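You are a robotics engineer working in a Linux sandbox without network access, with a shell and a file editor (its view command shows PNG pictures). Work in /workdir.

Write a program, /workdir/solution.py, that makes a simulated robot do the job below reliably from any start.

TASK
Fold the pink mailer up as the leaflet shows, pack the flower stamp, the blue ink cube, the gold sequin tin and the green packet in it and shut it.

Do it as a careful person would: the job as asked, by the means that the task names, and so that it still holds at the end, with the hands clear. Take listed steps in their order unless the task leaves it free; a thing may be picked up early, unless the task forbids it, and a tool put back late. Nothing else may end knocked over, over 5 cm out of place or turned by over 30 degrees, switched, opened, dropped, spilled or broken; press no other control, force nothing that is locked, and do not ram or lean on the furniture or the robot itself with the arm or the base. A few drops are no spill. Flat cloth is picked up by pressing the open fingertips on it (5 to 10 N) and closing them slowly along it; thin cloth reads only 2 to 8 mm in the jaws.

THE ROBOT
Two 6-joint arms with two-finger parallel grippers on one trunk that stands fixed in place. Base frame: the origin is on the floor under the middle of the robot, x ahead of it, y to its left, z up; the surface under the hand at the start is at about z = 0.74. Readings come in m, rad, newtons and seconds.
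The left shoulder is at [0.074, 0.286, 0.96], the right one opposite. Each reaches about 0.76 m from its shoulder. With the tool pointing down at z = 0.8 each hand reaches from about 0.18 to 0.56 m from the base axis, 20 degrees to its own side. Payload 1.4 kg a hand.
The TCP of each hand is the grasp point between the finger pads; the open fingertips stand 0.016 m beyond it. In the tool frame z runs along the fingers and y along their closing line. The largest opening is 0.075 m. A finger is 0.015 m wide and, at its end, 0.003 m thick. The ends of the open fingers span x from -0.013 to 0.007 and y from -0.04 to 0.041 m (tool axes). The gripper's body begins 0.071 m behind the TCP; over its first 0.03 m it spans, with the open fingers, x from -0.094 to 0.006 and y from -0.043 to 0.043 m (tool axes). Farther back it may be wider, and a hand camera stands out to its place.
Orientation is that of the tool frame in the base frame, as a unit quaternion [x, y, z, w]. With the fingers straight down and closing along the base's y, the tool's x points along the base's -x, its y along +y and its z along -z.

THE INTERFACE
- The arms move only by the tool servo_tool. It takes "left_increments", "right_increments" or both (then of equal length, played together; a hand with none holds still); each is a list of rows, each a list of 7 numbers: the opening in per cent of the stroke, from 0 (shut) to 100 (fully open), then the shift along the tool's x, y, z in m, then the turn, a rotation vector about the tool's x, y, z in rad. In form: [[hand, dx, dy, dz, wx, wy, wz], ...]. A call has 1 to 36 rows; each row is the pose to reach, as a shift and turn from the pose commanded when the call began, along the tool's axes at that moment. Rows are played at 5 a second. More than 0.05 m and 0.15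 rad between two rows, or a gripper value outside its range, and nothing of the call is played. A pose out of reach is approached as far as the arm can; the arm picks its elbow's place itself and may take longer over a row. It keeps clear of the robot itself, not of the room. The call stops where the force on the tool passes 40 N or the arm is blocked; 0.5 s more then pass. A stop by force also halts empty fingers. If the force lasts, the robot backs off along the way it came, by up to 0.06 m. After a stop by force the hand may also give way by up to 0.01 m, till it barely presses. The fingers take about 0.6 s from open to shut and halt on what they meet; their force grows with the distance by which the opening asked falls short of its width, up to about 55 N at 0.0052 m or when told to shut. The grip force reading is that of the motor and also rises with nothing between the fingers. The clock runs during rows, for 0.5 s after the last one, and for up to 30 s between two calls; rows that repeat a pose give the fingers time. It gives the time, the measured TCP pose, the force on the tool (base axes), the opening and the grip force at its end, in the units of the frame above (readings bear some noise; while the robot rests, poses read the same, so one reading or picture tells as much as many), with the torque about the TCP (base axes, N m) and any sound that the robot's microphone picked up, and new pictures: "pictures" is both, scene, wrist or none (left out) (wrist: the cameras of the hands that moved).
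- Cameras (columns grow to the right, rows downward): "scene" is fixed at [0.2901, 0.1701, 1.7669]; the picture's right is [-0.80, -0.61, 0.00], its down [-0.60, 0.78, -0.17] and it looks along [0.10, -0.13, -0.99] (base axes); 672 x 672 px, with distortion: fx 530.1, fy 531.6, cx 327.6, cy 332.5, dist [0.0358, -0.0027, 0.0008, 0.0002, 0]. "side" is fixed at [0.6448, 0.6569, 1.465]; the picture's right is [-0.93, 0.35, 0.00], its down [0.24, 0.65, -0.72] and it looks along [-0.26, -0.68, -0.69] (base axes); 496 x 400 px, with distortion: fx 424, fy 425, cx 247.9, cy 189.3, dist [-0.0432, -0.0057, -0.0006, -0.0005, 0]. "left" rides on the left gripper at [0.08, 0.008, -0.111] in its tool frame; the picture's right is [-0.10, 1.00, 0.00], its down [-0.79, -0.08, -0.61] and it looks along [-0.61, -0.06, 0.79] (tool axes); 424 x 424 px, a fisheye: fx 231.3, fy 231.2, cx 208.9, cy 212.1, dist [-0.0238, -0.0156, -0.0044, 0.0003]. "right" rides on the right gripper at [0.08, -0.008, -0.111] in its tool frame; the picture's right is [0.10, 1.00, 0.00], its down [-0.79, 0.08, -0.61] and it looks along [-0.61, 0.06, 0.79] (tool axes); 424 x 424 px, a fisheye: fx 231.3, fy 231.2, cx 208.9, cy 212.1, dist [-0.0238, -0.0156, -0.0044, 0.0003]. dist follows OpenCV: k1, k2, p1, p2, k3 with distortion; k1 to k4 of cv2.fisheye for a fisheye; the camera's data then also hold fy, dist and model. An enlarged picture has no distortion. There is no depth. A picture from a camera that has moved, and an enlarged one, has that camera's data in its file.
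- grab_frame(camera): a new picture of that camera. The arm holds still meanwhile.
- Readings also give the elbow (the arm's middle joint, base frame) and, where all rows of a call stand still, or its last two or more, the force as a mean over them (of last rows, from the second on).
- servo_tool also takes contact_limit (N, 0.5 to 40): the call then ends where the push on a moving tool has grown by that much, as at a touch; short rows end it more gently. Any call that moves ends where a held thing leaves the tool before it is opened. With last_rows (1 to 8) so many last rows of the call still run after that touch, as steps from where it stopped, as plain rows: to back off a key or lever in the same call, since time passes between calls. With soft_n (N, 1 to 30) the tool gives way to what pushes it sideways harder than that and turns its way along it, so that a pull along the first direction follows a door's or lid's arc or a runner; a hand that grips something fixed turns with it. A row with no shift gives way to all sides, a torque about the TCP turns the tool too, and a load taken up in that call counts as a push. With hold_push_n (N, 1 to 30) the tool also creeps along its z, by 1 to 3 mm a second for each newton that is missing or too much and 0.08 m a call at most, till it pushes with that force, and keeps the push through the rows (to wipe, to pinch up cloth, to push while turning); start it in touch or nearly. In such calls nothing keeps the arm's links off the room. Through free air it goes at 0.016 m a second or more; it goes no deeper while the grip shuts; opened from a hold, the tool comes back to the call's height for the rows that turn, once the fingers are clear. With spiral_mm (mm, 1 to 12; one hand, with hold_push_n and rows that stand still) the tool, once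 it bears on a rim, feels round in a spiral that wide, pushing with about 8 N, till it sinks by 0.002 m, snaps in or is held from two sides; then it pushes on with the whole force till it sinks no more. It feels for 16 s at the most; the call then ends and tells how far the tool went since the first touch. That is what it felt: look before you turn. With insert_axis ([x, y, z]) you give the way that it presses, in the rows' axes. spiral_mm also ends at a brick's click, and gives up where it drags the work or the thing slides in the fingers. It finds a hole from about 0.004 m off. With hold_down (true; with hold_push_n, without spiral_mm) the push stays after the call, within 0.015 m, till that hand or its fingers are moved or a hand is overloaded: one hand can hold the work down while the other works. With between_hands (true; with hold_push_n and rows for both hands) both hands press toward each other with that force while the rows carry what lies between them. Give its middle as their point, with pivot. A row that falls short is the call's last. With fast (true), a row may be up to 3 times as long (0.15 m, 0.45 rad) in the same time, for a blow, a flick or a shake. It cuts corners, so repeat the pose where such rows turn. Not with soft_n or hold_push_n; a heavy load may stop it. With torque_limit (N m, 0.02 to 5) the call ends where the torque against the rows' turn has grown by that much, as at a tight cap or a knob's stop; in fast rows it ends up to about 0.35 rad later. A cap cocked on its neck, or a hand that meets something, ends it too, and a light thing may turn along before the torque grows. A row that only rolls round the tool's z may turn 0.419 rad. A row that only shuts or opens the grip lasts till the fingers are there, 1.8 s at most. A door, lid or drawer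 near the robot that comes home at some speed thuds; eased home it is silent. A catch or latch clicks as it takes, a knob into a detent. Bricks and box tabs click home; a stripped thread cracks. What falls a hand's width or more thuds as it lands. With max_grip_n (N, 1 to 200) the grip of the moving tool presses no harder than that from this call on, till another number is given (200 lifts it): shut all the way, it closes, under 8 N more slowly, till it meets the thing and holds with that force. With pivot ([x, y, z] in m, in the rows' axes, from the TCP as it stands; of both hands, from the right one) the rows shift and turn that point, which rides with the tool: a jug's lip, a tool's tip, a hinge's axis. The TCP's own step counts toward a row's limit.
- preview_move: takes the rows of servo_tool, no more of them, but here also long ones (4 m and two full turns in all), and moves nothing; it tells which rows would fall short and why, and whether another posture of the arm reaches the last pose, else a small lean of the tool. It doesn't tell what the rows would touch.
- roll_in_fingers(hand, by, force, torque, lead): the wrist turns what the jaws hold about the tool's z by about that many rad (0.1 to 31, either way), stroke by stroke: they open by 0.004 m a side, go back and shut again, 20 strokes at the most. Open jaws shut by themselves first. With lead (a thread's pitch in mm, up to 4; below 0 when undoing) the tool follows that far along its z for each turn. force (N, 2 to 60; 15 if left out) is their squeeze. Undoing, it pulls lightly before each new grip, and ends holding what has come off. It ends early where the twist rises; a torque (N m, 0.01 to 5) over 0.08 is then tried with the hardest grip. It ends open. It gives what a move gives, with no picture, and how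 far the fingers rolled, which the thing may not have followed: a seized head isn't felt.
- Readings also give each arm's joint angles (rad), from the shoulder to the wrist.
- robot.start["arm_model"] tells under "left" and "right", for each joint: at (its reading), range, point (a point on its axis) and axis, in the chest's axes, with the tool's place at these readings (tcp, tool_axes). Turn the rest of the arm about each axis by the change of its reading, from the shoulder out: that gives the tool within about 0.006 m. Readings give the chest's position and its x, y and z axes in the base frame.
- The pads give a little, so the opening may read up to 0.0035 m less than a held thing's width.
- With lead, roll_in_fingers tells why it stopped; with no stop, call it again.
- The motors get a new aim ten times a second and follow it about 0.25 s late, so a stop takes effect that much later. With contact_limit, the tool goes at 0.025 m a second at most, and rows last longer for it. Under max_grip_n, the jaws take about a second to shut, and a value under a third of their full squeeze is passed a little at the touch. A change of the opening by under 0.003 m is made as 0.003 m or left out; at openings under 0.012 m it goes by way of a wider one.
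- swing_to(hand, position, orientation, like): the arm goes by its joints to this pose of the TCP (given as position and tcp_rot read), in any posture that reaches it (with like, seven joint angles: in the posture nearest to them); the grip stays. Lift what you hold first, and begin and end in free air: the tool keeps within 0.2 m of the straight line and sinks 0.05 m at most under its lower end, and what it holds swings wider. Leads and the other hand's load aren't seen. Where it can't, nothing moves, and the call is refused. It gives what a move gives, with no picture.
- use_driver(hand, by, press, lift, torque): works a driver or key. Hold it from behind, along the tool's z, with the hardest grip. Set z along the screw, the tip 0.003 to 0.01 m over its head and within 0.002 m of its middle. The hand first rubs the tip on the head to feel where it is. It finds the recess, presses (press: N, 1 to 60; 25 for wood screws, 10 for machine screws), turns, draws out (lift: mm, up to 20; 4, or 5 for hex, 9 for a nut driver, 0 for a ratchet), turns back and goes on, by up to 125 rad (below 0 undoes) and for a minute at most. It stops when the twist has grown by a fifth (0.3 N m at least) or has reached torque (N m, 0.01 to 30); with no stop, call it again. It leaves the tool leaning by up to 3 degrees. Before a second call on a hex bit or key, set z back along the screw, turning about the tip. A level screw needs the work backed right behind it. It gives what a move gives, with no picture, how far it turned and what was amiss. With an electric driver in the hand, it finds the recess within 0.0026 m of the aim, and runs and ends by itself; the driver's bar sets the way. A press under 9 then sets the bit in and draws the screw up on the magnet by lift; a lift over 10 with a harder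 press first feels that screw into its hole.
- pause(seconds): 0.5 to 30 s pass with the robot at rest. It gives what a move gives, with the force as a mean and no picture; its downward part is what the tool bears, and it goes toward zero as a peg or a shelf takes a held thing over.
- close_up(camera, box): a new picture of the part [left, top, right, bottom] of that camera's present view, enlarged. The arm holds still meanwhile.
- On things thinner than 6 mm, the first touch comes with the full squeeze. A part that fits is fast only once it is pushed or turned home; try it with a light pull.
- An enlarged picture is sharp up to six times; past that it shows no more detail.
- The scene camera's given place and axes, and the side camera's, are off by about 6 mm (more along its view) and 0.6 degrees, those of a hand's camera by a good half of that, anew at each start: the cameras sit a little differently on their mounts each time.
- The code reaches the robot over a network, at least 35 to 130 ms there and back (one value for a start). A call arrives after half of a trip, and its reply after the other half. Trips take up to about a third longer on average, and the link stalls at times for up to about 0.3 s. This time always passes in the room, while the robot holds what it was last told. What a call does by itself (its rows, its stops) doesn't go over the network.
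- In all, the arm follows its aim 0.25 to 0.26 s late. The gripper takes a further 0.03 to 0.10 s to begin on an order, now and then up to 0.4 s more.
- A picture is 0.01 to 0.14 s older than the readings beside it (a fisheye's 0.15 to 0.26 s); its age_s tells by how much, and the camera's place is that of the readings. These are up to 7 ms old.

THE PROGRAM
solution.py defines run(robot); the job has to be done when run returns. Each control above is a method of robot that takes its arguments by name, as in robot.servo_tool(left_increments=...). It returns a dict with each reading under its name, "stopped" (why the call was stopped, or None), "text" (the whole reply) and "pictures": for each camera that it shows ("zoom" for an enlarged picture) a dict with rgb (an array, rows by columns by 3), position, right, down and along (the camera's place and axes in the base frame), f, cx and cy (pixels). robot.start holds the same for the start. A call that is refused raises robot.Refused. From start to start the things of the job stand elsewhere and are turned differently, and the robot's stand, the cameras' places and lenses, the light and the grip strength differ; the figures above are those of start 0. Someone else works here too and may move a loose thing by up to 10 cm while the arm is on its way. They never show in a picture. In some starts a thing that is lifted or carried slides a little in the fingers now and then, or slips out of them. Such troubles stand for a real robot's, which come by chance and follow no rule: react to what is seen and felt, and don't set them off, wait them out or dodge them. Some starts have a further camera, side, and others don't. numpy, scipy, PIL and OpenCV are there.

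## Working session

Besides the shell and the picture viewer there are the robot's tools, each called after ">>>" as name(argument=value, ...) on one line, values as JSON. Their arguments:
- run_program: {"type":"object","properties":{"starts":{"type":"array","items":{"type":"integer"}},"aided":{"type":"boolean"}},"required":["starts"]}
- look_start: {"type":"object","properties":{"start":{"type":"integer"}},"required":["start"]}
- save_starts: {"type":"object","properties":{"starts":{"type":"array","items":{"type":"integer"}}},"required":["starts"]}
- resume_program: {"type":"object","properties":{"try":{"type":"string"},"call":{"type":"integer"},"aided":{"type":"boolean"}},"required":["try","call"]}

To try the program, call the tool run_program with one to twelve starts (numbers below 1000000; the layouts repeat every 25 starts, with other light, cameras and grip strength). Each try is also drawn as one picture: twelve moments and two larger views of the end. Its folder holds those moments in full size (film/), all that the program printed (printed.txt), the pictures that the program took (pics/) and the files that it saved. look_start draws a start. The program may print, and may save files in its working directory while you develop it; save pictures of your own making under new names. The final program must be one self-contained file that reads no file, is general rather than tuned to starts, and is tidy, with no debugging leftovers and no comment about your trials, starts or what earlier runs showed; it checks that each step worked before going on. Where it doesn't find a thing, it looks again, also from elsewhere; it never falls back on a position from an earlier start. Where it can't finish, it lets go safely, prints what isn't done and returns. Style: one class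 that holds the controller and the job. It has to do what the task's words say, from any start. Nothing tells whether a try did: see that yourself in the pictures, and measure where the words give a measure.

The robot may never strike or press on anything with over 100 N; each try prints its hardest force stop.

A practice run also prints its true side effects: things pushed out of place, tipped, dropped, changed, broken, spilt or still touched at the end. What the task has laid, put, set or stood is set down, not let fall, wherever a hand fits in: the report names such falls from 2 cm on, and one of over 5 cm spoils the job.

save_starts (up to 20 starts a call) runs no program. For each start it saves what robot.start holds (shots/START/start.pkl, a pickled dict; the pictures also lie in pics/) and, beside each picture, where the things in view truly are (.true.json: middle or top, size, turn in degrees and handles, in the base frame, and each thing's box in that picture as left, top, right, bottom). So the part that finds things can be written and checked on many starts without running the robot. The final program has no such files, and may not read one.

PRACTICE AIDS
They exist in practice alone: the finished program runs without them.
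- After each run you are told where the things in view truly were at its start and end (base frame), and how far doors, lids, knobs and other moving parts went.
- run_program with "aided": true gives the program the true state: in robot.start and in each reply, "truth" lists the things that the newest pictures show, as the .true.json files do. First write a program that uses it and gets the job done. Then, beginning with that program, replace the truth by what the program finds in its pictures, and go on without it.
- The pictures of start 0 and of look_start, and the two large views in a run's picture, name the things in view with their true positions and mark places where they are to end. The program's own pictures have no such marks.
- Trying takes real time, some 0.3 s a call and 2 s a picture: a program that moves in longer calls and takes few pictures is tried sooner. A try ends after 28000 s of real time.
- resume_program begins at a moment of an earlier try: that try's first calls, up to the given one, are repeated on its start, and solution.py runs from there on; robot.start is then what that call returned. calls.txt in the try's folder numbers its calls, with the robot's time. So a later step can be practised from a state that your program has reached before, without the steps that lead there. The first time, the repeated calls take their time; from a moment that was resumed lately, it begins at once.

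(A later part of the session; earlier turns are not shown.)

```bash
cd /workdir && cat src/d_fold.py
```

```text
    # ------------------------------------------------------- common actions

    def rest(self, *hands):
        """Takes hands to the mailer's sides, from where their cameras see it."""
        x, y, _ = self.box_place()
        pose = table_pose(np.clip(x, 380, 430), np.clip(y, 60, 200), 5)
        for hand in hands:
            self.use(hand, TIP)
        self.travel({hand: [self.in_base(hand, at((-10, 200, 130), Rz(-90) @ Ry(-30), FULL_GAP, NONE), pose)]
                     for hand in hands}, step=40, swing=8, grip=200)
        for hand in hands:
            self.regain_command(hand)

    def release(self, hand, back=50.0):
        """Opens a hand a little and draws it back along its fingers."""
        gap = min(FULL_GAP, max(self.gap(hand) + 6, 32.0))
        self.travel({hand: [at(push=NONE), at(gap=gap)]}, dwell=2, grip=200)
        self.withdraw(hand, back)

    def withdraw(self, hand, back):
        tip, turn = self.aim(hand)
        self.travel({hand: [at(push=NONE), at(tip - back * turn[:, 2])]})

    def let_go(self):
        """Clears both hands, the one that holds the mailer down last."""
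        for hand in sorted(HANDS, key=lambda hand: -self.pushes[hand][2]):
            for action in (self.release, self.rise, self.rest):
                try:
                    action(hand)
                except RuntimeError as trouble:
                    print(f"While letting go: {trouble}.")

    def rise(self, hand, height=115.0):
        tip = self.aim(hand)[0]
        self.travel({hand: [at(push=NONE), at(tip + Z * max(0.0, TABLE + height - tip[2]))]})

    def pinch(self, hand, way, grip, least, most):
        """Shuts a hand at the end of a way and checks what it holds."""
        self.go(hand, *way, at(gap=0), dwell=4, grip=grip)
        self.check_grip(hand, least, most)

    def check_grip(self, hand, least=0.8, most=6.0):
        if not least < self.gap(hand) < most:
            raise RuntimeError(f"the {hand} hand does not hold the card")

    def check_way(self, hand, most=17.0):
        if np.linalg.norm(self.spot(hand)[0] - self.aim(hand)[0]) > most:
            raise RuntimeError(f"the {hand} hand is held up")

    def bear_on(self, hand, place, turn, gap, force):
        """Stands a hand's fingertips on the mailer and leans on it."""
        self.use(hand, HEEL)
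        self.go(hand, at(place + 30 * Z, turn, gap), at(place + 8 * Z))
        self.lean(hand, place, force)

    def lean(self, hand, place, force, way=-Z):
        push = 0.35 * force
        self.go(hand, at(place), at(push=push * way), step=5)
        for _ in range(4):
            lacking = force - self.borne(hand)
            if lacking < 0.17 * force:
                return
            push += min(8.0, 0.55 * lacking)
            self.go(hand, at(push=push * way))

    def slide(self, hands, place, drag=0.0):
        """Moves the mailer along the table with hands that hold it or bear on it."""
        start, (origin, axes) = self.box_place(), self.box_pose()
        change = np.r_[place[:2] - start[:2], wrapped(place[2] - start[2])]
        ways = {}
        for hand in hands:
            tip, turn = self.aim(hand)
            poses = [table_pose(*(start + t * change)) for t in sweep(0, 1, 0.125)[1:]]
            way = [(shift + spin @ axes.T @ (tip - origin), spin @ axes.T @ turn) for shift, spin in poses]
            course = way[-1][0] - tip
            push = self.pushes[hand] + drag * course / (np.linalg.norm(course) + 2)
            ways[hand] = [at(*pose, push=push) for pose in way]
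        self.travel(ways, step=12, swing=3, dwell=2)
        self.assume_place(place)

    def off_place(self, name):
        return np.linalg.norm((self.box_place() - self.places[name]) * (1.5, 1, 3))

    def best_place(self, wanted, options, footprint, start=None):
        """The option nearest the wanted place where a footprint, also on its way from start, is clear."""
        def cost(place):
            way = [place] if start is None else [start + t * (place - start) for t in (0.4, 0.7, 1.0)]
            room = min(self.clearance(stop, footprint) for stop in way)
            return np.linalg.norm((place - wanted) * (1.5, 1, 2)) + 12 * max(0.0, 15 - room)

        return min(map(np.array, options), key=cost)

    # --------------------------------------------------------- first steps

    def survey(self):
        """Finds the blank, learns how arms and cameras truly sit, and chooses where to work."""
        self.travel({hand: [ASIDE[hand]] for hand in HANDS}, step=45, swing=8)
        for hand in HANDS:
            self.regain_command(hand)
        self.state, self.covariance = first_estimate()
        scene = self.picture("scene")
        self.assume_place(vec(400, 100, 0))
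        self.assume_place(self.search_box(scene, sweep(-180, 176, 4)), 30)
        self.state, self.covariance, _ = self.fit([scene], (10, 6, 4, 3, 3))
        self.map_room(scene)
        x, y, _ = self.box_place()
        middle = vec(np.clip(x + 30, 370, 450), np.clip(y, 60, 160), TABLE + 110)
        for number, (lean, pitch, roll) in enumerate([(10, 10, 0), (10, 35, 60), (30, 20, -60), (-10, 30, 0)]):
            ways = {}
            for hand, mirror in MIRROR.items():
                tip = middle + mirror @ (170 * Y)
                facing = Rz(bearing(tip - self.chains[hand].points[0]))
                ways[hand] = [at(tip, facing @ mirror @ Rx(-lean) @ Ry(-pitch) @ Rz(-roll) @ mirror @ DOWN)]
            self.travel(ways, step=40, swing=8, dwell=1)
            if number == 0:
                for hand in HANDS:
                    self.fit_fingers(hand)
            pictures = [self.picture(camera) for camera in ("scene",) + HANDS]
            self.follow_box(pictures[0], 1.0)
            self.state, self.covariance, share = self.fit(pictures, (30, 30, 20, 14, 10, 6, 4, 3, 3))
            if share < 0.5:
                raise RuntimeError("the blank does not look as expected")
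        self.choose_places()

    def choose_places(self):
        """Places to lay the blank, to fold its walls and to pack it, clear of the other things."""
        def rims(*names):
            return np.vstack([PANELS[name].rim for name in PANELS if name.endswith(names)])

        def patch(xs, ys):
            return np.array([(x, y, 0) for x in sweep(*xs, 15) for y in sweep(*ys, 15)])

        def in_reach(place):
            origin, axes = table_pose(*place)
            return np.linalg.norm((origin + axes @ vec(150, -50, 0) - self.chains["right"].points[0])[:2]) < 650

        sides, ys = rims("back_ear", "inner"), sweep(110, 190, 10)
        folding = np.vstack([sides, patch((-30, 20), (-262, 262)), patch((60, 185), (-140, 140))])
        fold = self.best_place(vec(410, 120, 7), itertools.product(sweep(400, 410, 5), ys, (7, 10)), folding)
        flat = np.vstack([sides, rims("tuck", "wing"), patch((150, 260), (140, 200))])
        options = filter(in_reach, itertools.product(sweep(325, 375, 10), ys, sweep(4, 20, 4)))
        self.places = {
            "fold": fold,
            "flat": self.best_place(vec(365, fold[1], 8), options, flat, self.box_place()),
            "pack": self.best_place(vec(405, 60, 8), [(405, y, 8) for y in sweep(60, 90, 10)], patch((-65, 65), (-105, 105)))}

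    def lay_out(self):
        """Slides the flat blank to its place under two fingertips."""
        place = self.places["flat"]
        for _ in range(4):
            now = self.box_place()
            if self.off_place("flat") < 24:
                return
            spot = min((vec(0, 150, 3), vec(90, 125, 3), vec(190, 105, 3)),
                       key=lambda spot: abs((now[0] + place[0]) / 2 + spot[0] - 440))
            turns = {}
            for hand in HANDS:
                self.use(hand, TIP)
                ends = [self.in_base(hand, at(spot), table_pose(*end))[0] for end in (now, place)]
                far = max(np.linalg.norm((end - self.chains[hand].points[0])[:2]) for end in ends)
                facing = Rz(bearing(sum(ends) / 2 - self.chains[hand].points[0]) - (now[2] + place[2]) / 2)
                turns[hand] = Rx(-8) @ MIRROR[hand] @ facing @ MIRROR[hand] @ Ry(-np.interp(far, (400, 650), (0, 44)))
            self.together({hand: [at(spot + 60 * Z, turns[hand], 0)] for hand in HANDS}, step=40, swing=8, dwell=1)
            self.look()
            if np.linalg.norm(self.box_place() - now) > 12:
                continue
            self.together({hand: [at(spot + 9 * Z)] for hand in HANDS})
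            self.together({hand: [at(spot), at(push=-7 * Z)] for hand in HANDS}, step=5, dwell=1)
            self.slide(HANDS, place, 3.5)
            self.together({hand: [at(push=NONE), at(spot + 90 * Z, gap=FULL_GAP)] for hand in HANDS}, dwell=1)
            self.look()
        raise RuntimeError("the blank does not stay under the fingers")

    # ---------------------------------------------------- front and back wall

    def raise_wing(self, force):
        """Pushes the left wing up by its edge, while the right hand bears on the lid."""
        hinge, length, gap = WING_HINGE + 192 * X, 53.1, 41.0
        edge = hinge + length * Y
        self.use("left", pad_corner(Rx(-9) @ Ry(-12), Y, gap))
        turn = self.posture("left", (edge, hinge + 60 * Z), (Rx(-9) @ Ry(-pitch) for pitch in sweep(12, 40, 4)))
        self.go("left", at(edge + vec(0, 25, 45), turn, gap), dwell=1)
        self.look()
        self.go("left", at(edge + vec(0, 5, 8)))
        self.go("left", at(edge + vec(0, 4, -2.5)), step=5, dwell=1)
        bearing_down = self.pushes["right"][2] * Z
        self.together({"left": [at(edge + vec(0, 4 - 4 * t, -2.5), push=-t * (force * Y + 6 * Z)) for t in (0.25, 0.5, 0.75, 1)],
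                       "right": [at(push=bearing_down - 0.4 * t * force * Y) for t in (0.25, 0.5, 0.75, 1)]}, dwell=1)
        self.go("left", *(at(arc(hinge, Y, a, length, 1.5) + 3 * Z, push=-arc(NONE, Y, a, force) - max(0, 6 - 0.6 * a) * Z)
                          for a in sweep(5, 60, 5)), step=4)
        clear = arc(hinge, Y, 45, length + 12)
        self.together({"left": [at(clear, push=NONE), at(clear + vec(5, 40, 0))], "right": [at(push=bearing_down)]},
                      step=15, dwell=1)
        self.look(left_wing=(0, 48))

    def wing_grip(self, back=0.0, lid=0.0, wing=None, lift=0.0, push=None, gap=None, away=0.0):
        """The waypoint that holds the left wing; lift tips the blank up about its front wall."""
        high = np.interp(lift, (32, 70), (0, 1))
        wing = np.interp(back, (10, 90), (40, 2)) - 18 * high if wing is None else wing
        turn, shift = panel_pose("left_wing", back=back, lid=lid, left_wing=wing)
        tip = FRONT_HINGE + Ry(-lift) @ (turn @ (WING_HINGE + vec(204, 43, 0)) + shift - FRONT_HINGE)
        turn = Ry(-lift) @ turn @ Rx(-90) @ Ry(np.interp(back, (5, 90), (-12, 52)) + 35 * high)
        return at(tip + away * turn[:, 2], turn, gap, push)

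    def take_flat_wing(self):
        """Gets a handle on the flat blank."""
        self.lay_out()
        place = vec(150, 50, 3)
        facing = bearing(self.local("right", self.chains["right"].points[0]) - place) + 180
        self.use("right", HEEL)
        self.bear_on("right", place, self.posture("right", (place, place + 40 * Z), (
            Rz(facing) @ Ry(-pitch) for pitch in sweep(8, 48, 4))), FULL_GAP, 24)
        for force in (9, 11, 13):
            if self.angle("left_wing") < 13:
                self.raise_wing(force)
        if self.angle("left_wing") < 13:
            raise RuntimeError("the wing does not come up")
        turn, gap = self.wing_grip()[1], np.interp(self.angle("left_wing"), (13, 48), (30, 66))
        self.use("left", pad_corner(turn, Y, gap))
        self.go("left", at((196, 160, 45), turn, gap), at((196, 152, 5)))
        self.go("left", at((196, 120, 5)), step=10)
        self.use("left", PAD)
        self.go("left", self.wing_grip(gap=9), step=8)
        self.pinch("left", [], 14, 0.8, 6)
        self.assume_angles({"left_wing": 38})

    def take_raised_wing(self):
        angles = [self.angle(name) for name in ("back", "lid", "left_wing")]
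        self.use("left", PAD)
        self.go("left", self.wing_grip(*angles, gap=50, away=75), self.wing_grip(*angles))
        self.pinch("left", [], 14, 0.8, 6)

    def crease_front(self):
        """Tips the blank up over its front wall, which then stands off the table."""
        self.rise("right", 60)
        self.bear_on("right", vec(-95, 15, 3), Rx(-25) @ Rz(-90), 37, 24)
        self.go("left", *(self.wing_grip(min(5, a / 6), lift=a) for a in sweep(6, 70, 7)), step=20)
        self.go("left", *(self.wing_grip(5, lift=a) for a in (60, 50, 40, 32)), step=30)
        self.rise("right", 55)
        self.use("right", HEEL)
        self.together({"left": [self.wing_grip(5, lift=a) for a in (20, 10, 0)],
                       "right": [at((-85, 30, 75)), at((-50, 60, 90)), at((-5, 75, 90), Rz(-90) @ Ry(-42), 40)]}, step=20, dwell=1)
        self.check_grip("left")
        self.look(front=(0, 48))
        if self.angle("front") < 18:
            raise RuntimeError("the front wall does not stay off the table")

    def raise_back(self):
        """Bends the back wall half up and takes the blank to the folding place."""
        self.bear_on("right", vec(-5, 42, 3), Rz(-90) @ Ry(-42), 8, 24)
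        self.go("left", *(self.wing_grip(b, push=Ry(-b) @ Z * b / 70) for b in sweep(self.angle("back") + 10, 90, 10)), step=20)
        self.go("left", *(self.wing_grip(b, push=NONE) for b in sweep(80, 48, 11)), step=20)
        self.assume_angles({"back": 47, "lid": 0, "left_wing": 26})
        self.check_grip("left")
        self.go("right", at(push=-2 * Z))
        self.slide(HANDS, self.places["fold"])
        self.rise("right", 60)

    def back_by_grip(self):
        """The back wall's angle, told by where the left hand holds the lid while it leans back."""
        x, _, z = self.local("left", self.spot("left")[0]) - BACK_HINGE
        wall, lid, span = 63.2, 79.3, np.hypot(x, z)
        return bearing((x, z)) + np.degrees(np.arccos(min(1.0, (wall ** 2 + span ** 2 - lid ** 2) / (2 * wall * span))))

    def fold_back(self):
        """Folds the back wall far over by the left wing, so that it springs back to upright."""
        if self.angle("back") < 14:
            self.take_flat_wing()
        else:
            self.take_raised_wing()
        if self.angle("front") < 18:
            self.crease_front()
        if self.angle("back") < 40 or self.off_place("fold") > 40:
            self.raise_back()
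        self.use("right", HEEL)
        self.go("right", at((0, 205, 70), Rz(-90) @ Ry(-30), FULL_GAP), dwell=1)
        self.look(back=(30, 90))
        self.bear_on("right", vec(0, 212, 3), Rz(-90) @ Ry(-30), FULL_GAP, 27)
        self.go("left", *(self.wing_grip(b, push=Ry(-b) @ Z * b / 70) for b in sweep(self.angle("back"), 130, 10)), step=20)
        self.go("left", self.wing_grip(130), dwell=2, grip=45)
        self.go("left", *(self.wing_grip(*angles, push=-8 * Z) for angles in [(136, -12), (141, -26), (144, -38)]), step=8)
        for back in sweep(147, 175, 4):
            self.go("left", self.wing_grip(back, 100 - back, push=-10 * Z), dwell=1)
            if self.back_by_grip() > 154.5 or self.borne("left") > 27:
                break
        self.wait(7)
        self.check_grip("left")
        way = [(135, -35, 2), (118, -8, -10), (100, 12, -20), (90, 22, -28), (90, 22, -28), (85, 10, -12), (82, 0, 0)]
        self.go("left", *(self.wing_grip(*angles, push=NONE) for angles in way), step=20)
        self.release("left")
        self.rise("right")
        self.rest(*HANDS)
        self.assume_angles({"back": 88, "lid": -19, "left_wing": 3, "left_back_ear": -32, "right_back_ear": -32}, 8)
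        self.look(back=(60, 100), lid=(-36, 8))
        if self.angle("back") < 80:
            raise RuntimeError("the back wall does not stand")

    def fold_front(self):
        """Pushes the front wall far over, so that it springs back to upright."""
        hinge, turn, gap = FRONT_HINGE + 48 * Y, Rx(-33) @ Ry(-18) @ Rz(-90), 30.0

        def behind(angle, force):
            return at(arc(hinge, -X, angle, np.interp(angle, (20, 70), (56, 54)), 1.5) + 3 * Z,
                      push=Ry(angle) @ Z * force * np.interp(angle, (20, 60, 135), (0, 2, 3.5)))

        self.use("right", HEEL)
        self.together({"left": [at((-60, 150, 140), turn, gap)], "right": [at((10, 100, 110), Rz(-90) @ Ry(-42), 8)]})
        self.bear_on("right", vec(16, 42, 3), Rz(-90) @ Ry(-42), 8, 24)
        self.use("left", pad_corner(turn, -X, gap))
        start = self.angle("front")
        under = arc(hinge, -X, start, 62.8, 1.5) + vec(3, 0, -12)
        self.go("left", at(under + vec(-22, 0, 30)), at(under - 16 * X))
        self.go("left", at(under), step=6)
        self.go("left", *(behind(a, 1) for a in sweep(start - 5, 142, 9)), step=10, dwell=1)
        for far in sweep(147, 171, 4):
            self.go("left", behind(far, 1), dwell=1)
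            x, _, z = self.local("left", self.spot("left")[0]) - hinge
            if bearing((-x, z)) > 155 or self.borne("left") > 25:
                break
        self.wait(7)
        self.go("left", *(behind(a, 0) for a in sweep(far, 70, 14)), at(arc(hinge, -X, 60, 80, 14) + 10 * Z), step=15)
        self.rise("right")
        self.go("left", at((-60, 190, 130)))
        self.rest(*HANDS)
        self.assume_angles({"front": 88, "left_front_ear": -38, "right_front_ear": -38}, 8)
        self.look(front=(40, 100))
        if self.angle("front") < 80:
            raise RuntimeError("the front wall does not stand")

    # --------------------------------------------------- ears and side walls

    def hold_front(self, hand):
        """Takes the mailer by its front wall; gives the grip's place and turn."""
        def on_wall(angle, y=55.0, z=32.0):
            return vec(-61.5 - z / np.tan(np.radians(angle)), y, z)

        wall, turn = self.angle("front"), Rz(-90) @ Ry(-35)
        self.use(hand, TIP)
        self.go(hand, at(on_wall(80, 80, 105), turn, 40), at(on_wall(wall - 4, 65, 70)), at(on_wall(wall)))
        self.pinch(hand, [at(gap=20), at(on_wall(90), gap=8)], 30, 0.8, 6)
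        self.go(hand, at(push=-4 * Z), dwell=1)
        self.assume_angles({"front": 90})
        return on_wall(90), turn

    def hold_side(self, hand):
        """Takes the mailer by a finished side wall; gives the grip's place and turn."""
        place, turn = vec(-8, 94.8, 30), Ry(-24)
        self.use(hand, TIP)
        self.go(hand, at(place + 70 * Z, turn, 32), at(place))
        self.pinch(hand, [at(gap=14)], 30, 5, 13)
        self.go(hand, at(push=-4 * Z), dwell=1)
        return place, turn

    def fold_ear(self, hand, wall):
        """Pushes an ear in and far round with the shut fingers, so that it springs back to square."""
        name, is_back = f"left_{wall}_ear", wall == "back"
        end, stands, far = (1 if is_back else -1), self.angle(wall), (148 if is_back else 146)

        def behind(angle, force=0.0, offset=NONE):
            leans = stands - is_back * np.interp(angle, (90, 150), (0, 12))
            turn, shift = panel_pose(name, **{wall: leans, name: angle})
            tip = turn @ vec(end * 91.5, 138.8, -4.5 if is_back else -2.5) + shift
            tool = (Rx(-np.interp(angle, (60, 100, 135), (50, 25, 8)))
                    @ Ry(-np.interp(angle, (0, 60, 100, 135), (15, 45, 45, 39))) if is_back else Rz(-90) @ Ry(-33))
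            return at(np.maximum(tip, (-np.inf, -np.inf, 24)) + offset, tool, 0, force * turn[:, 2])

        way_in = [(18, 70, 75), (18, 40, 10), (14, 0, 0)] if is_back else [(-18, 30, 75), (-18, 10, 10), (-14, 0, 0)]
        self.use(hand, TIP)
        self.go(hand, *(behind(-45, 0, offset) for offset in way_in))
        self.go(hand, *(behind(a, 1) for a in sweep(-45, 90, 15)), *(behind(a, 1.3) for a in sweep(102, far, 12)), step=15, dwell=1)
        self.wait(5)
        self.go(hand, *(behind(a) for a in sweep(far, 70, 16)[1:]), behind(70, 0, (0, 15, 10)), behind(70, 0, (0, 25, 75)))
        self.assume_angles({f"{hand}_{wall}_ear": 88})

    def fold_ears(self, hand):
        holder, ears = OTHER[hand], {wall: f"{hand}_{wall}_ear" for wall in ("front", "back")}
        self.hold_front(holder)
        if self.off_place("fold") > 30:
            self.slide([holder], self.places["fold"])
        self.look()
        for wall, ear in ears.items():
            if self.angle(ear) < 55:
                self.fold_ear(hand, wall)
        self.rest(hand)
        self.release(holder, 70)
        self.rest(holder)
        self.look(back=(56, 100), **{ear: (-48, 100) for ear in ears.values()})
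        if min(map(self.angle, ears.values())) < 55:
            raise RuntimeError(f"the {hand} ears are not in")

    def right_back(self, hand):
        """Pushes the back wall upright where the ears have pulled it back, passing under the wing and over the goods."""
        def behind(angle, out=0.0, force=0.0):
            return at(arc(BACK_HINGE + (83 + out) * Y, X, angle, np.interp(angle, (45, 70, 90), (62, 45, 40)), 3),
                      Rx(-70) @ Ry(-12), 0, -force * X)

        self.use(hand, HEEL)
        self.go(hand, behind(45, 85))
        self.go(hand, behind(45), step=15)
        self.go(hand, *(behind(a, force=2) for a in sweep(55, 96, 11)), step=10, dwell=1)
        self.go(hand, behind(65), behind(65, 85))
        self.assume_angles({"back": 88})

    def side_waypoint(self, y, z, lean, gap=0.0, pitch=24.0):
        """A waypoint at a side wall, for the pad of the finger nearer the mailer's middle."""
        turn = Rx(-lean) @ Ry(-pitch)
        return at(vec(-8, y, z) + turn @ Y * gap / 2, turn, gap)

    def roll_side(self, hand, grip):
        """Tips the mailer to get a finger under a side flap, raises it and rolls its end inward."""
        def tipped(angle, force=0.0):
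            return at(98.2 * Y + Rx(-angle) @ (grip[0] - 98.2 * Y), Rx(-angle) @ grip[1], push=-force * Z)

        def raising(angle):
            _, y, z = arc(SIDE_HINGE, Y, angle, 116 - angle / 45, angle / 22.5)
            return self.side_waypoint(y, z, 42, 0, np.interp(angle, (0, 60), (10, 24)))

        def rolling(angle):
            crest = vec(0, 98.2, 64.6) + Rx(min(90, 0.65 * angle)) @ Z * 6.8
            _, y, z = arc(crest, Y, 90 + angle, 44, np.interp(angle, (0, 90, 180), (4, 2.5, 1.5)))
            lean = np.interp(angle, (0, 70, 110, 160), (42, 20, 15, 0))
            outside = (np.interp(angle, (95, 130, 170), (114, 102, 99.7)) - y) / np.cos(np.radians(lean))
            return self.side_waypoint(y, z, lean, np.interp(angle, (10, 70), (0, 70)) if angle < 95 else outside)

        def scooping(angle, lean, away=0.0):
            """For the open hand, whose outer finger lifts a flap that has been rolled before and has sprung back."""
            _, y, z = arc(SIDE_HINGE, Y, angle, 52, 2) + Rx(-lean) @ vec(0, -FULL_GAP, away)
            return self.side_waypoint(y, z, lean, FULL_GAP, 15)

        holder, under = OTHER[hand], max(10.0, self.angle(f"{hand}_outer") - 14)
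        self.use(hand, TIP)
        if self.angle(f"{hand}_top") + self.angle(f"{hand}_inner") < 50:
            self.go(hand, *(self.side_waypoint(250, z, 42, 0, 10) for z in (90, 12)))
            self.go(holder, tipped(7), swing=3.5)
            self.go(hand, self.side_waypoint(214, 9, 42, 0, 10), step=10)
            self.go(holder, tipped(0), tipped(0, 5), swing=2.3)
            self.go(hand, *map(raising, sweep(13, 90, 9)), *map(rolling, sweep(15, 62, 8)), step=10)
        else:
            self.go(hand, scooping(under, 36, 90), scooping(under, 36))
            self.go(hand, *(scooping(a, 48) for a in sweep(under + 6, 84, 9)), step=10)
        self.go(hand, *map(rolling, sweep(70, 150, 8)), step=8)
        self.assume_angles({f"{hand}_outer": 40, f"{hand}_top": 50, f"{hand}_inner": 58}, 10)

    def squeeze_side(self, hand):
        """Shuts the fingers on a rolled side wall while they rub upward, which lifts its tabs over the base."""
        for _ in range(3):
            self.go(hand, self.side_waypoint(80.8, 22, 0, 30), step=8, dwell=1, grip=200)
            self.go(hand, *(self.side_waypoint(*pad, 0, gap) for pad, gap in
                            [((82.8, 27), 25), ((84.8, 32), 20), ((86.8, 36), 16), ((89.8, 39), 10), ((93.8, 40), 0)]),
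                    dwell=3, grip=55)
            if self.gap(hand) < 12:
                break
            self.go(hand, self.side_waypoint(78.8, 40, 0, 32), dwell=1, grip=200)
        self.check_grip(hand, 5, 12)

    def draw_down(self, hand, clicks):
        """Draws a squeezed side wall down till both its tabs have clicked into the base."""
        start = self.local(hand, self.spot(hand)[0])[2]
        self.go(hand, self.side_waypoint(93.8, start, 0), dwell=3, grip=14)
        for z in sweep(start - 3, start - 24, 3):
            if self.clicks >= clicks + 2 or self.borne(hand) > 28:
                break
            self.go(hand, self.side_waypoint(93.8, z, 0), dwell=1)
        self.go(hand, self.side_waypoint(93.8, self.local(hand, self.spot(hand)[0])[2], 0), dwell=1)

    def press_back_ear(self, hand):
        """Rights the back wall by its free ear: while it leans, its other ear holds the side wall's top up."""
        place = vec(24, 94.8, 32)
        self.release(hand, 70)
        self.go(hand, at(place + 70 * Z, Ry(-40), 36), at(place))
        self.pinch(hand, [at(gap=14)], 40, 0.8, 6)
        self.lean(hand, place - 3 * X, 16)

    def lock_side(self, hand):
        """Gets a rolled side wall's tabs into the base; the fingers stay round it till they are in."""
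        clicks = self.clicks
        for number in range(3):
            self.squeeze_side(hand)
            self.draw_down(hand, clicks)
            if self.clicks == clicks and number == 0 and not self.locked:
                self.press_back_ear(OTHER[hand])
                self.draw_down(hand, clicks)
            self.go(hand, self.side_waypoint(78.8, 20, 0, 30), dwell=2, grip=200)
            if self.clicks > clicks:
                self.go(hand, self.side_waypoint(79.8, 100, 0, 30))
                return
        raise RuntimeError(f"the {hand} wall's tabs did not click")

    def level_top(self, hand):
        """Presses the inner edge of a side wall's top down level."""
        place = vec(-4, 92.5, 0)
        self.use(hand, HEEL)
        turn = self.posture(hand, (place + 55 * Z, place + 100 * Z), (Ry(-pitch) for pitch in sweep(4, 44, 4)))
        self.go(hand, at(place + 92 * Z, turn, 0), at(place + 76 * Z))
        for z in sweep(68, 50, 3):
            self.go(hand, at(place + z * Z), dwell=1)
            if self.borne(hand) > 21:
                break
        self.go(hand, at(place + 100 * Z))

    def fold_side(self, hand):
        holder = OTHER[hand]
        grip = self.hold_side(holder) if self.locked else self.hold_front(holder)
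        self.look(back=(56, 100))
        if self.angle("back") < 84:
            self.right_back(hand)
        self.roll_side(hand, grip)
        self.lock_side(hand)
        self.locked |= {"front", "back", *(f"{hand}_{part}" for part in ("outer", "top", "inner", "front_ear", "back_ear"))}
        self.regain_command(hand)
        self.level_top(hand)
        self.rest(hand)
        self.release(holder, 70)
        self.rest(holder)
        self.look()

    def bring_near(self):
        """Slides the box to where the right hand reaches all of it."""
        for _ in range(3):
            self.rest(*HANDS)
            self.look(lid=(-40, 8))
            if self.off_place("pack") < 25:
                return
            self.hold_side("right")
            self.go("right", at(push=NONE))
            self.slide(["right"], self.places["pack"])
            self.release("right", 70)
        raise RuntimeError("the box does not follow the hand")
```

```bash
cd /workdir && cat src/c_vision.py
```

```text
    # -------------------------------------------------------------- seeing

    def box_pose(self, state=None):
        box = (self.state if state is None else state)[BOX_STATE:]
        return box[:3].copy(), rotation([box[3], box[4], 0]) @ rotation(box[5] * Z)

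    def box_place(self):
        """The mailer's x, y and heading."""
        box = self.state[BOX_STATE:]
        return vec(box[0], box[1], wrapped(np.degrees(box[5])))

    def angle(self, name):
        return np.degrees(self.state[HINGE_STATE[name]])

    def panel_poses(self, state):
        origin, axes = self.box_pose(state)
        angles = {name: np.degrees(state[i]) for name, i in HINGE_STATE.items()}
        poses = {name: panel_pose(name, **angles) for name in PANELS}
        return {name: (axes @ turn, axes @ shift + origin) for name, (turn, shift) in poses.items()}

    def assume(self, index, value, spread):
        self.covariance[index, :] = self.covariance[:, index] = 0
        self.state[index], self.covariance[index, index] = value, spread ** 2

    def assume_place(self, place, spread=15.0):
        self.assume(BOX_STATE, place[0], spread)
        self.assume(BOX_STATE + 1, place[1], spread)
        self.assume(BOX_STATE + 5, np.radians(place[2]), spread / 150)

    def assume_angles(self, angles, spread=4.0):
        for name, angle in angles.items():
            self.assume(HINGE_STATE[name], np.radians(angle), np.radians(spread))

    def picture(self, camera, box=None):
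        """A new picture, with its pinkness and with what the arm read at the time."""
        if box is None:
            shot = self.call("grab_frame", camera=camera)["pictures"][camera]
        else:
            shot = self.call("close_up", camera=camera, box=[int(edge) for edge in box])["pictures"]["zoom"]
        colour = cv2.GaussianBlur(shot["rgb"].astype(np.float32), (0, 0), 0.7)
        light = colour.sum(2)
        picture = dict(shot, camera=camera, colour=colour, light=light,
                       pink=(light - 3 * colour[..., 1]) / (light + 40),
                       told=(1000 * np.asarray(shot["position"]), np.c_[shot["right"], shot["down"], shot["along"]]))
        if camera in HANDS:
            joints, (tcp, turn) = self.read_joints(camera), self.read_pose(camera)
            place, axes = picture["told"]
            picture.update(joints=joints, torques=weight_torques(self.chains[camera], joints),
                           mount=((place - tcp) @ turn, turn.T @ axes))
        return picture

    def camera_pose(self, picture, state):
        camera = picture["camera"]
        if camera not in HANDS:
            place, axes = picture["told"]
            return place + state[SCENE_STATE:SCENE_STATE + 3], rotation(state[SCENE_STATE + 3:SCENE_STATE + 6]) @ axes
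        tcp, turn = self.tool_pose(camera, picture["joints"], state, picture["torques"])
        place, axes = picture["mount"]
        arm = state[ARM_STATE[camera]:]
        return tcp + turn @ (place + arm[15:18]), turn @ rotation(arm[18:21]) @ axes

    def view(self, picture, state=None, play=np.zeros(6)):
        place, axes = self.camera_pose(picture, self.state if state is None else state)
        return dict(picture, place=place + play[:3], axes=rotation(play[3:]) @ axes)

    def fit_fingers(self, hand):
        """Finds how a hand's camera sits from the outline of its own fingertips."""
        picture = self.picture(hand, (120, 140, 300, 320))
        points, along, finger = finger_edges(self.gap(hand))
        light = cv2.GaussianBlur(picture["light"], (0, 0), 0.7)
        mount = slice(ARM_STATE[hand] + 15, ARM_STATE[hand] + 21)
        state, prior = self.state.copy(), np.linalg.inv(self.covariance)

        def seated(error):
            return dict(picture, place=picture["mount"][0] + error[:3], axes=rotation(error[3:]) @ picture["mount"][1])

        for reach in (30, 30, 20, 12, 8, 5, 4, 4):
            pixels, normals = image_normals(seated(state[mount]), points, along)
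            normals *= -finger[:, None]
            offsets = np.arange(-reach - 2, reach + 2.01, 0.25)
            profile = sample(light, pixels[:, None] + offsets[:, None] * normals[:, None])
            rise = np.nan_to_num(profile[:, 8:] - profile[:, :-8])
            jacobian = np.zeros((len(points), STATE_SIZE))
            jacobian[:, mount] = np.transpose([((project(seated(state[mount] + nudge), points) - pixels) * normals).sum(1)
                                               for nudge in 1e-5 * np.eye(6)]) / 1e-5
            step, information = robust_step(jacobian, offsets[4:-4][rise.argmax(1)], 0.5 * (rise.max(1) > 25),
                                            max(0.7, reach / 4), prior, state - self.state)
            state += step
        self.state, self.covariance = state, np.linalg.inv(information)

    def edge_terms(self, picture, state, first, poses, reach):
        """The misses of the mailer's outline in a picture and how they change with the state."""
        view = self.view(picture, state, state[first:first + 6])
        rim, pixels, normals, names = silhouette_edges(view, poses)
        if len(rim) < 3:
            return np.zeros((0, len(state))), np.zeros(0)
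        misses, seen = pink_edges(view, pixels, normals, reach)
        rim, pixels, normals, names = rim[seen], pixels[seen], normals[seen], names[seen]
        slope = np.transpose([((project(view, rim + 0.1 * axis) - pixels) * normals).sum(1) for axis in (X, Y, Z)]) / 0.1
        by_camera = -np.c_[slope, np.cross(rim - view["place"], slope)]
        jacobian = np.zeros((len(rim), len(state)))
        jacobian[:, first:first + 6] = by_camera
        place, axes = self.camera_pose(picture, state)
        own = ARM_STATE.get(picture["camera"], SCENE_STATE)
        for i in range(own, own + (21 if picture["camera"] in HANDS else 6)):
            nudged = state.copy()
            nudged[i] += 1e-5
            new_place, new_axes = self.camera_pose(picture, nudged)
            twist = new_axes @ np.linalg.inv(axes)
            jacobian[:, i] = by_camera @ np.r_[new_place - place, twist[2, 1], twist[0, 2], twist[1, 0]] / 1e-5
        jacobian[:, BOX_STATE:BOX_STATE + 6] = np.c_[slope, np.cross(rim - self.box_pose(state)[0], slope)]
        for hinge, i in HINGE_STATE.items():
            moves = np.isin(names, [name for name in PANELS if hangs_on(name, hinge)])
            turn, shift = poses[hinge]
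            levers = rim[moves] - turn @ PANELS[hinge].hinge - shift
            jacobian[moves, i] = np.cross(levers, slope[moves]) @ turn @ PANELS[hinge].axis
        return jacobian, misses[seen]

    def fit(self, pictures, reaches):
        """Fits arms, cameras and mailer to its outline; gives the new estimate and the share of edges that agree."""
        start = np.r_[self.state, np.zeros(6 * len(pictures))]
        play = np.concatenate([np.repeat((0.6, 0.002) if picture["camera"] in HANDS else (0.2, 0.0003), 3)
                               for picture in pictures])
        prior = np.diag(np.r_[np.zeros(STATE_SIZE), play ** -2])
        prior[:STATE_SIZE, :STATE_SIZE] = np.linalg.inv(self.covariance)
        state = start.copy()
        for reach in reaches:
            poses = self.panel_poses(state)
            jacobian, misses = map(np.concatenate, zip(*(
                self.edge_terms(picture, state, STATE_SIZE + 6 * k, poses, reach) for k, picture in enumerate(pictures))))
            step, information = robust_step(jacobian, misses, 0.3, max(0.6, reach / 4), prior, state - start)
            state += step
        covariance = np.linalg.inv(information)[:STATE_SIZE, :STATE_SIZE]
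        return state[:STATE_SIZE], covariance, (abs(misses) < 1.2).sum() / (len(misses) + 20)

    def agreement(self, views, state):
        """How much pink, less how much table, the mailer would cover in the views."""
        poses = self.panel_poses(state)
        return sum(float(view["evidence"][silhouette(view, poses) > 0].sum()) for view in views)

    def evidence(self, picture):
        pink = picture["pink"]
        return dict(self.view(picture), evidence=np.clip(pink / 0.04 - 1, 0, 1) - np.clip(-pink / 0.03 - 0.3, 0, 1))

    def search_hinge(self, pictures, name, low, high):
        views, trial = [self.evidence(picture) for picture in pictures], self.state.copy()
        scores = {}
        for angle in sweep(low, high, 4):
            trial[HINGE_STATE[name]] = np.radians(angle)
            scores[angle] = self.agreement(views, trial) - 0.3 * abs(angle - self.angle(name))
        self.assume_angles({name: max(scores, key=scores.get)})

    def search_box(self, picture, headings):
        """Finds the mailer, in its present shape, anywhere on the table in a scene picture."""
        view, pitch = self.evidence(picture), 4.0
        xs, ys = np.arange(-200, 1100, pitch), np.arange(-700, 900, pitch)
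        evidence = from_above(view, view["evidence"], xs, ys, TABLE)
        around, trial, best = np.arange(-320, 321, pitch), self.state.copy(), (0.0, None)
        x, y = trial[BOX_STATE:BOX_STATE + 2]
        for heading in headings:
            trial[BOX_STATE + 5] = np.radians(heading)
            mask = silhouette(view, self.panel_poses(trial)).astype(np.float32)
            shape = from_above(view, mask, x + around, y + around, TABLE)
            scores = cv2.matchTemplate(evidence, shape, cv2.TM_CCORR)
            i, j = np.unravel_index(scores.argmax(), scores.shape)
            if scores[i, j] > max(best[0], 0.25 * shape.sum()):
                best = scores[i, j], (xs[i] - around[0], ys[j] - around[0], heading)
        if best[1] is None:
            raise RuntimeError("the mailer is not seen")
        return vec(*best[1])

    def follow_box(self, scene, spread):
        """Loosens the mailer's place by spread, or takes a new one if it has been moved."""
        place = self.box_place()
        found = self.search_box(scene, place[2] + sweep(-28, 28, 4))
        if np.linalg.norm((found - place) * (1, 1, 2)) > 15:
            self.assume_place(found)
        else:
            for i, more in ((BOX_STATE, spread), (BOX_STATE + 1, spread), (BOX_STATE + 5, spread / 150)):
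                self.covariance[i, i] += more ** 2

    def look(self, **loose):
        """Measures the mailer's place and its hinges; loose ones are sought between two angles."""
        pictures = [self.picture(camera) for camera in ("scene",) + HANDS]
        self.follow_box(pictures[0], 8.0)
        self.assume_angles({name: self.angle(name) for name in HINGES if abs(self.angle(name)) > 3}, 3.0)
        self.assume_angles(dict.fromkeys(self.locked, 90), 0.5)
        for reaches in ((20, 14, 10, 6), (8, 6, 4, 3, 3)):
            for name, (low, high) in loose.items():
                if name not in self.locked:
                    self.search_hinge(pictures, name, low, high)
            state, covariance, share = self.fit(pictures, reaches)
            self.state[BOX_STATE:] = state[BOX_STATE:]
        if share < 0.5:
            raise RuntimeError("the mailer does not look as expected")
        self.state, self.covariance = state, covariance

    def map_room(self, picture):
        """For each spot of the table, the distance to the nearest thing other than the blank."""
        view = self.view(picture)
        red, green = picture["colour"][..., 0], picture["colour"][..., 1]
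        warmth = (red - green) / (red + green + 25)
        blank = silhouette(view, self.panel_poses(self.state))
        margin, ring = (cv2.dilate(blank, np.ones((size, size), np.uint8)) for size in (9, 41))
        table = np.percentile(warmth[ring > margin], 25)
        taken = ((warmth > table + 0.06) & (margin == 0)).astype(np.uint8)
        for hand in HANDS:
            tcp, _, points, _ = forward(self.chains[hand], self.read_joints(hand))
            for a, b, radius in zip(points[1:5], [*points[2:5], tcp], (70, 60, 70, 115)):
                ends = np.round(project(view, [a, b])).astype(int).tolist()
                cv2.line(taken, *ends, 0, int(2 * radius * view["f"] / np.linalg.norm(a - view["place"])))
        taken = from_above(view, taken, np.arange(0, 1000, 4.0), np.arange(-500, 700, 4.0), TABLE)
        taken = cv2.morphologyEx(taken, cv2.MORPH_OPEN, np.ones((4, 4), np.uint8))
        self.room = 4 * cv2.distanceTransform(1 - taken, cv2.DIST_L2, 5) - 4 * cv2.distanceTransform(taken, cv2.DIST_L2, 5)

    def clearance(self, place, points):
        origin, axes = table_pose(*place)
        x, y, _ = (points @ axes.T + origin).T
        return sample(self.room, np.c_[(y + 500) / 4, x / 4][None], 0.0).min()
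```

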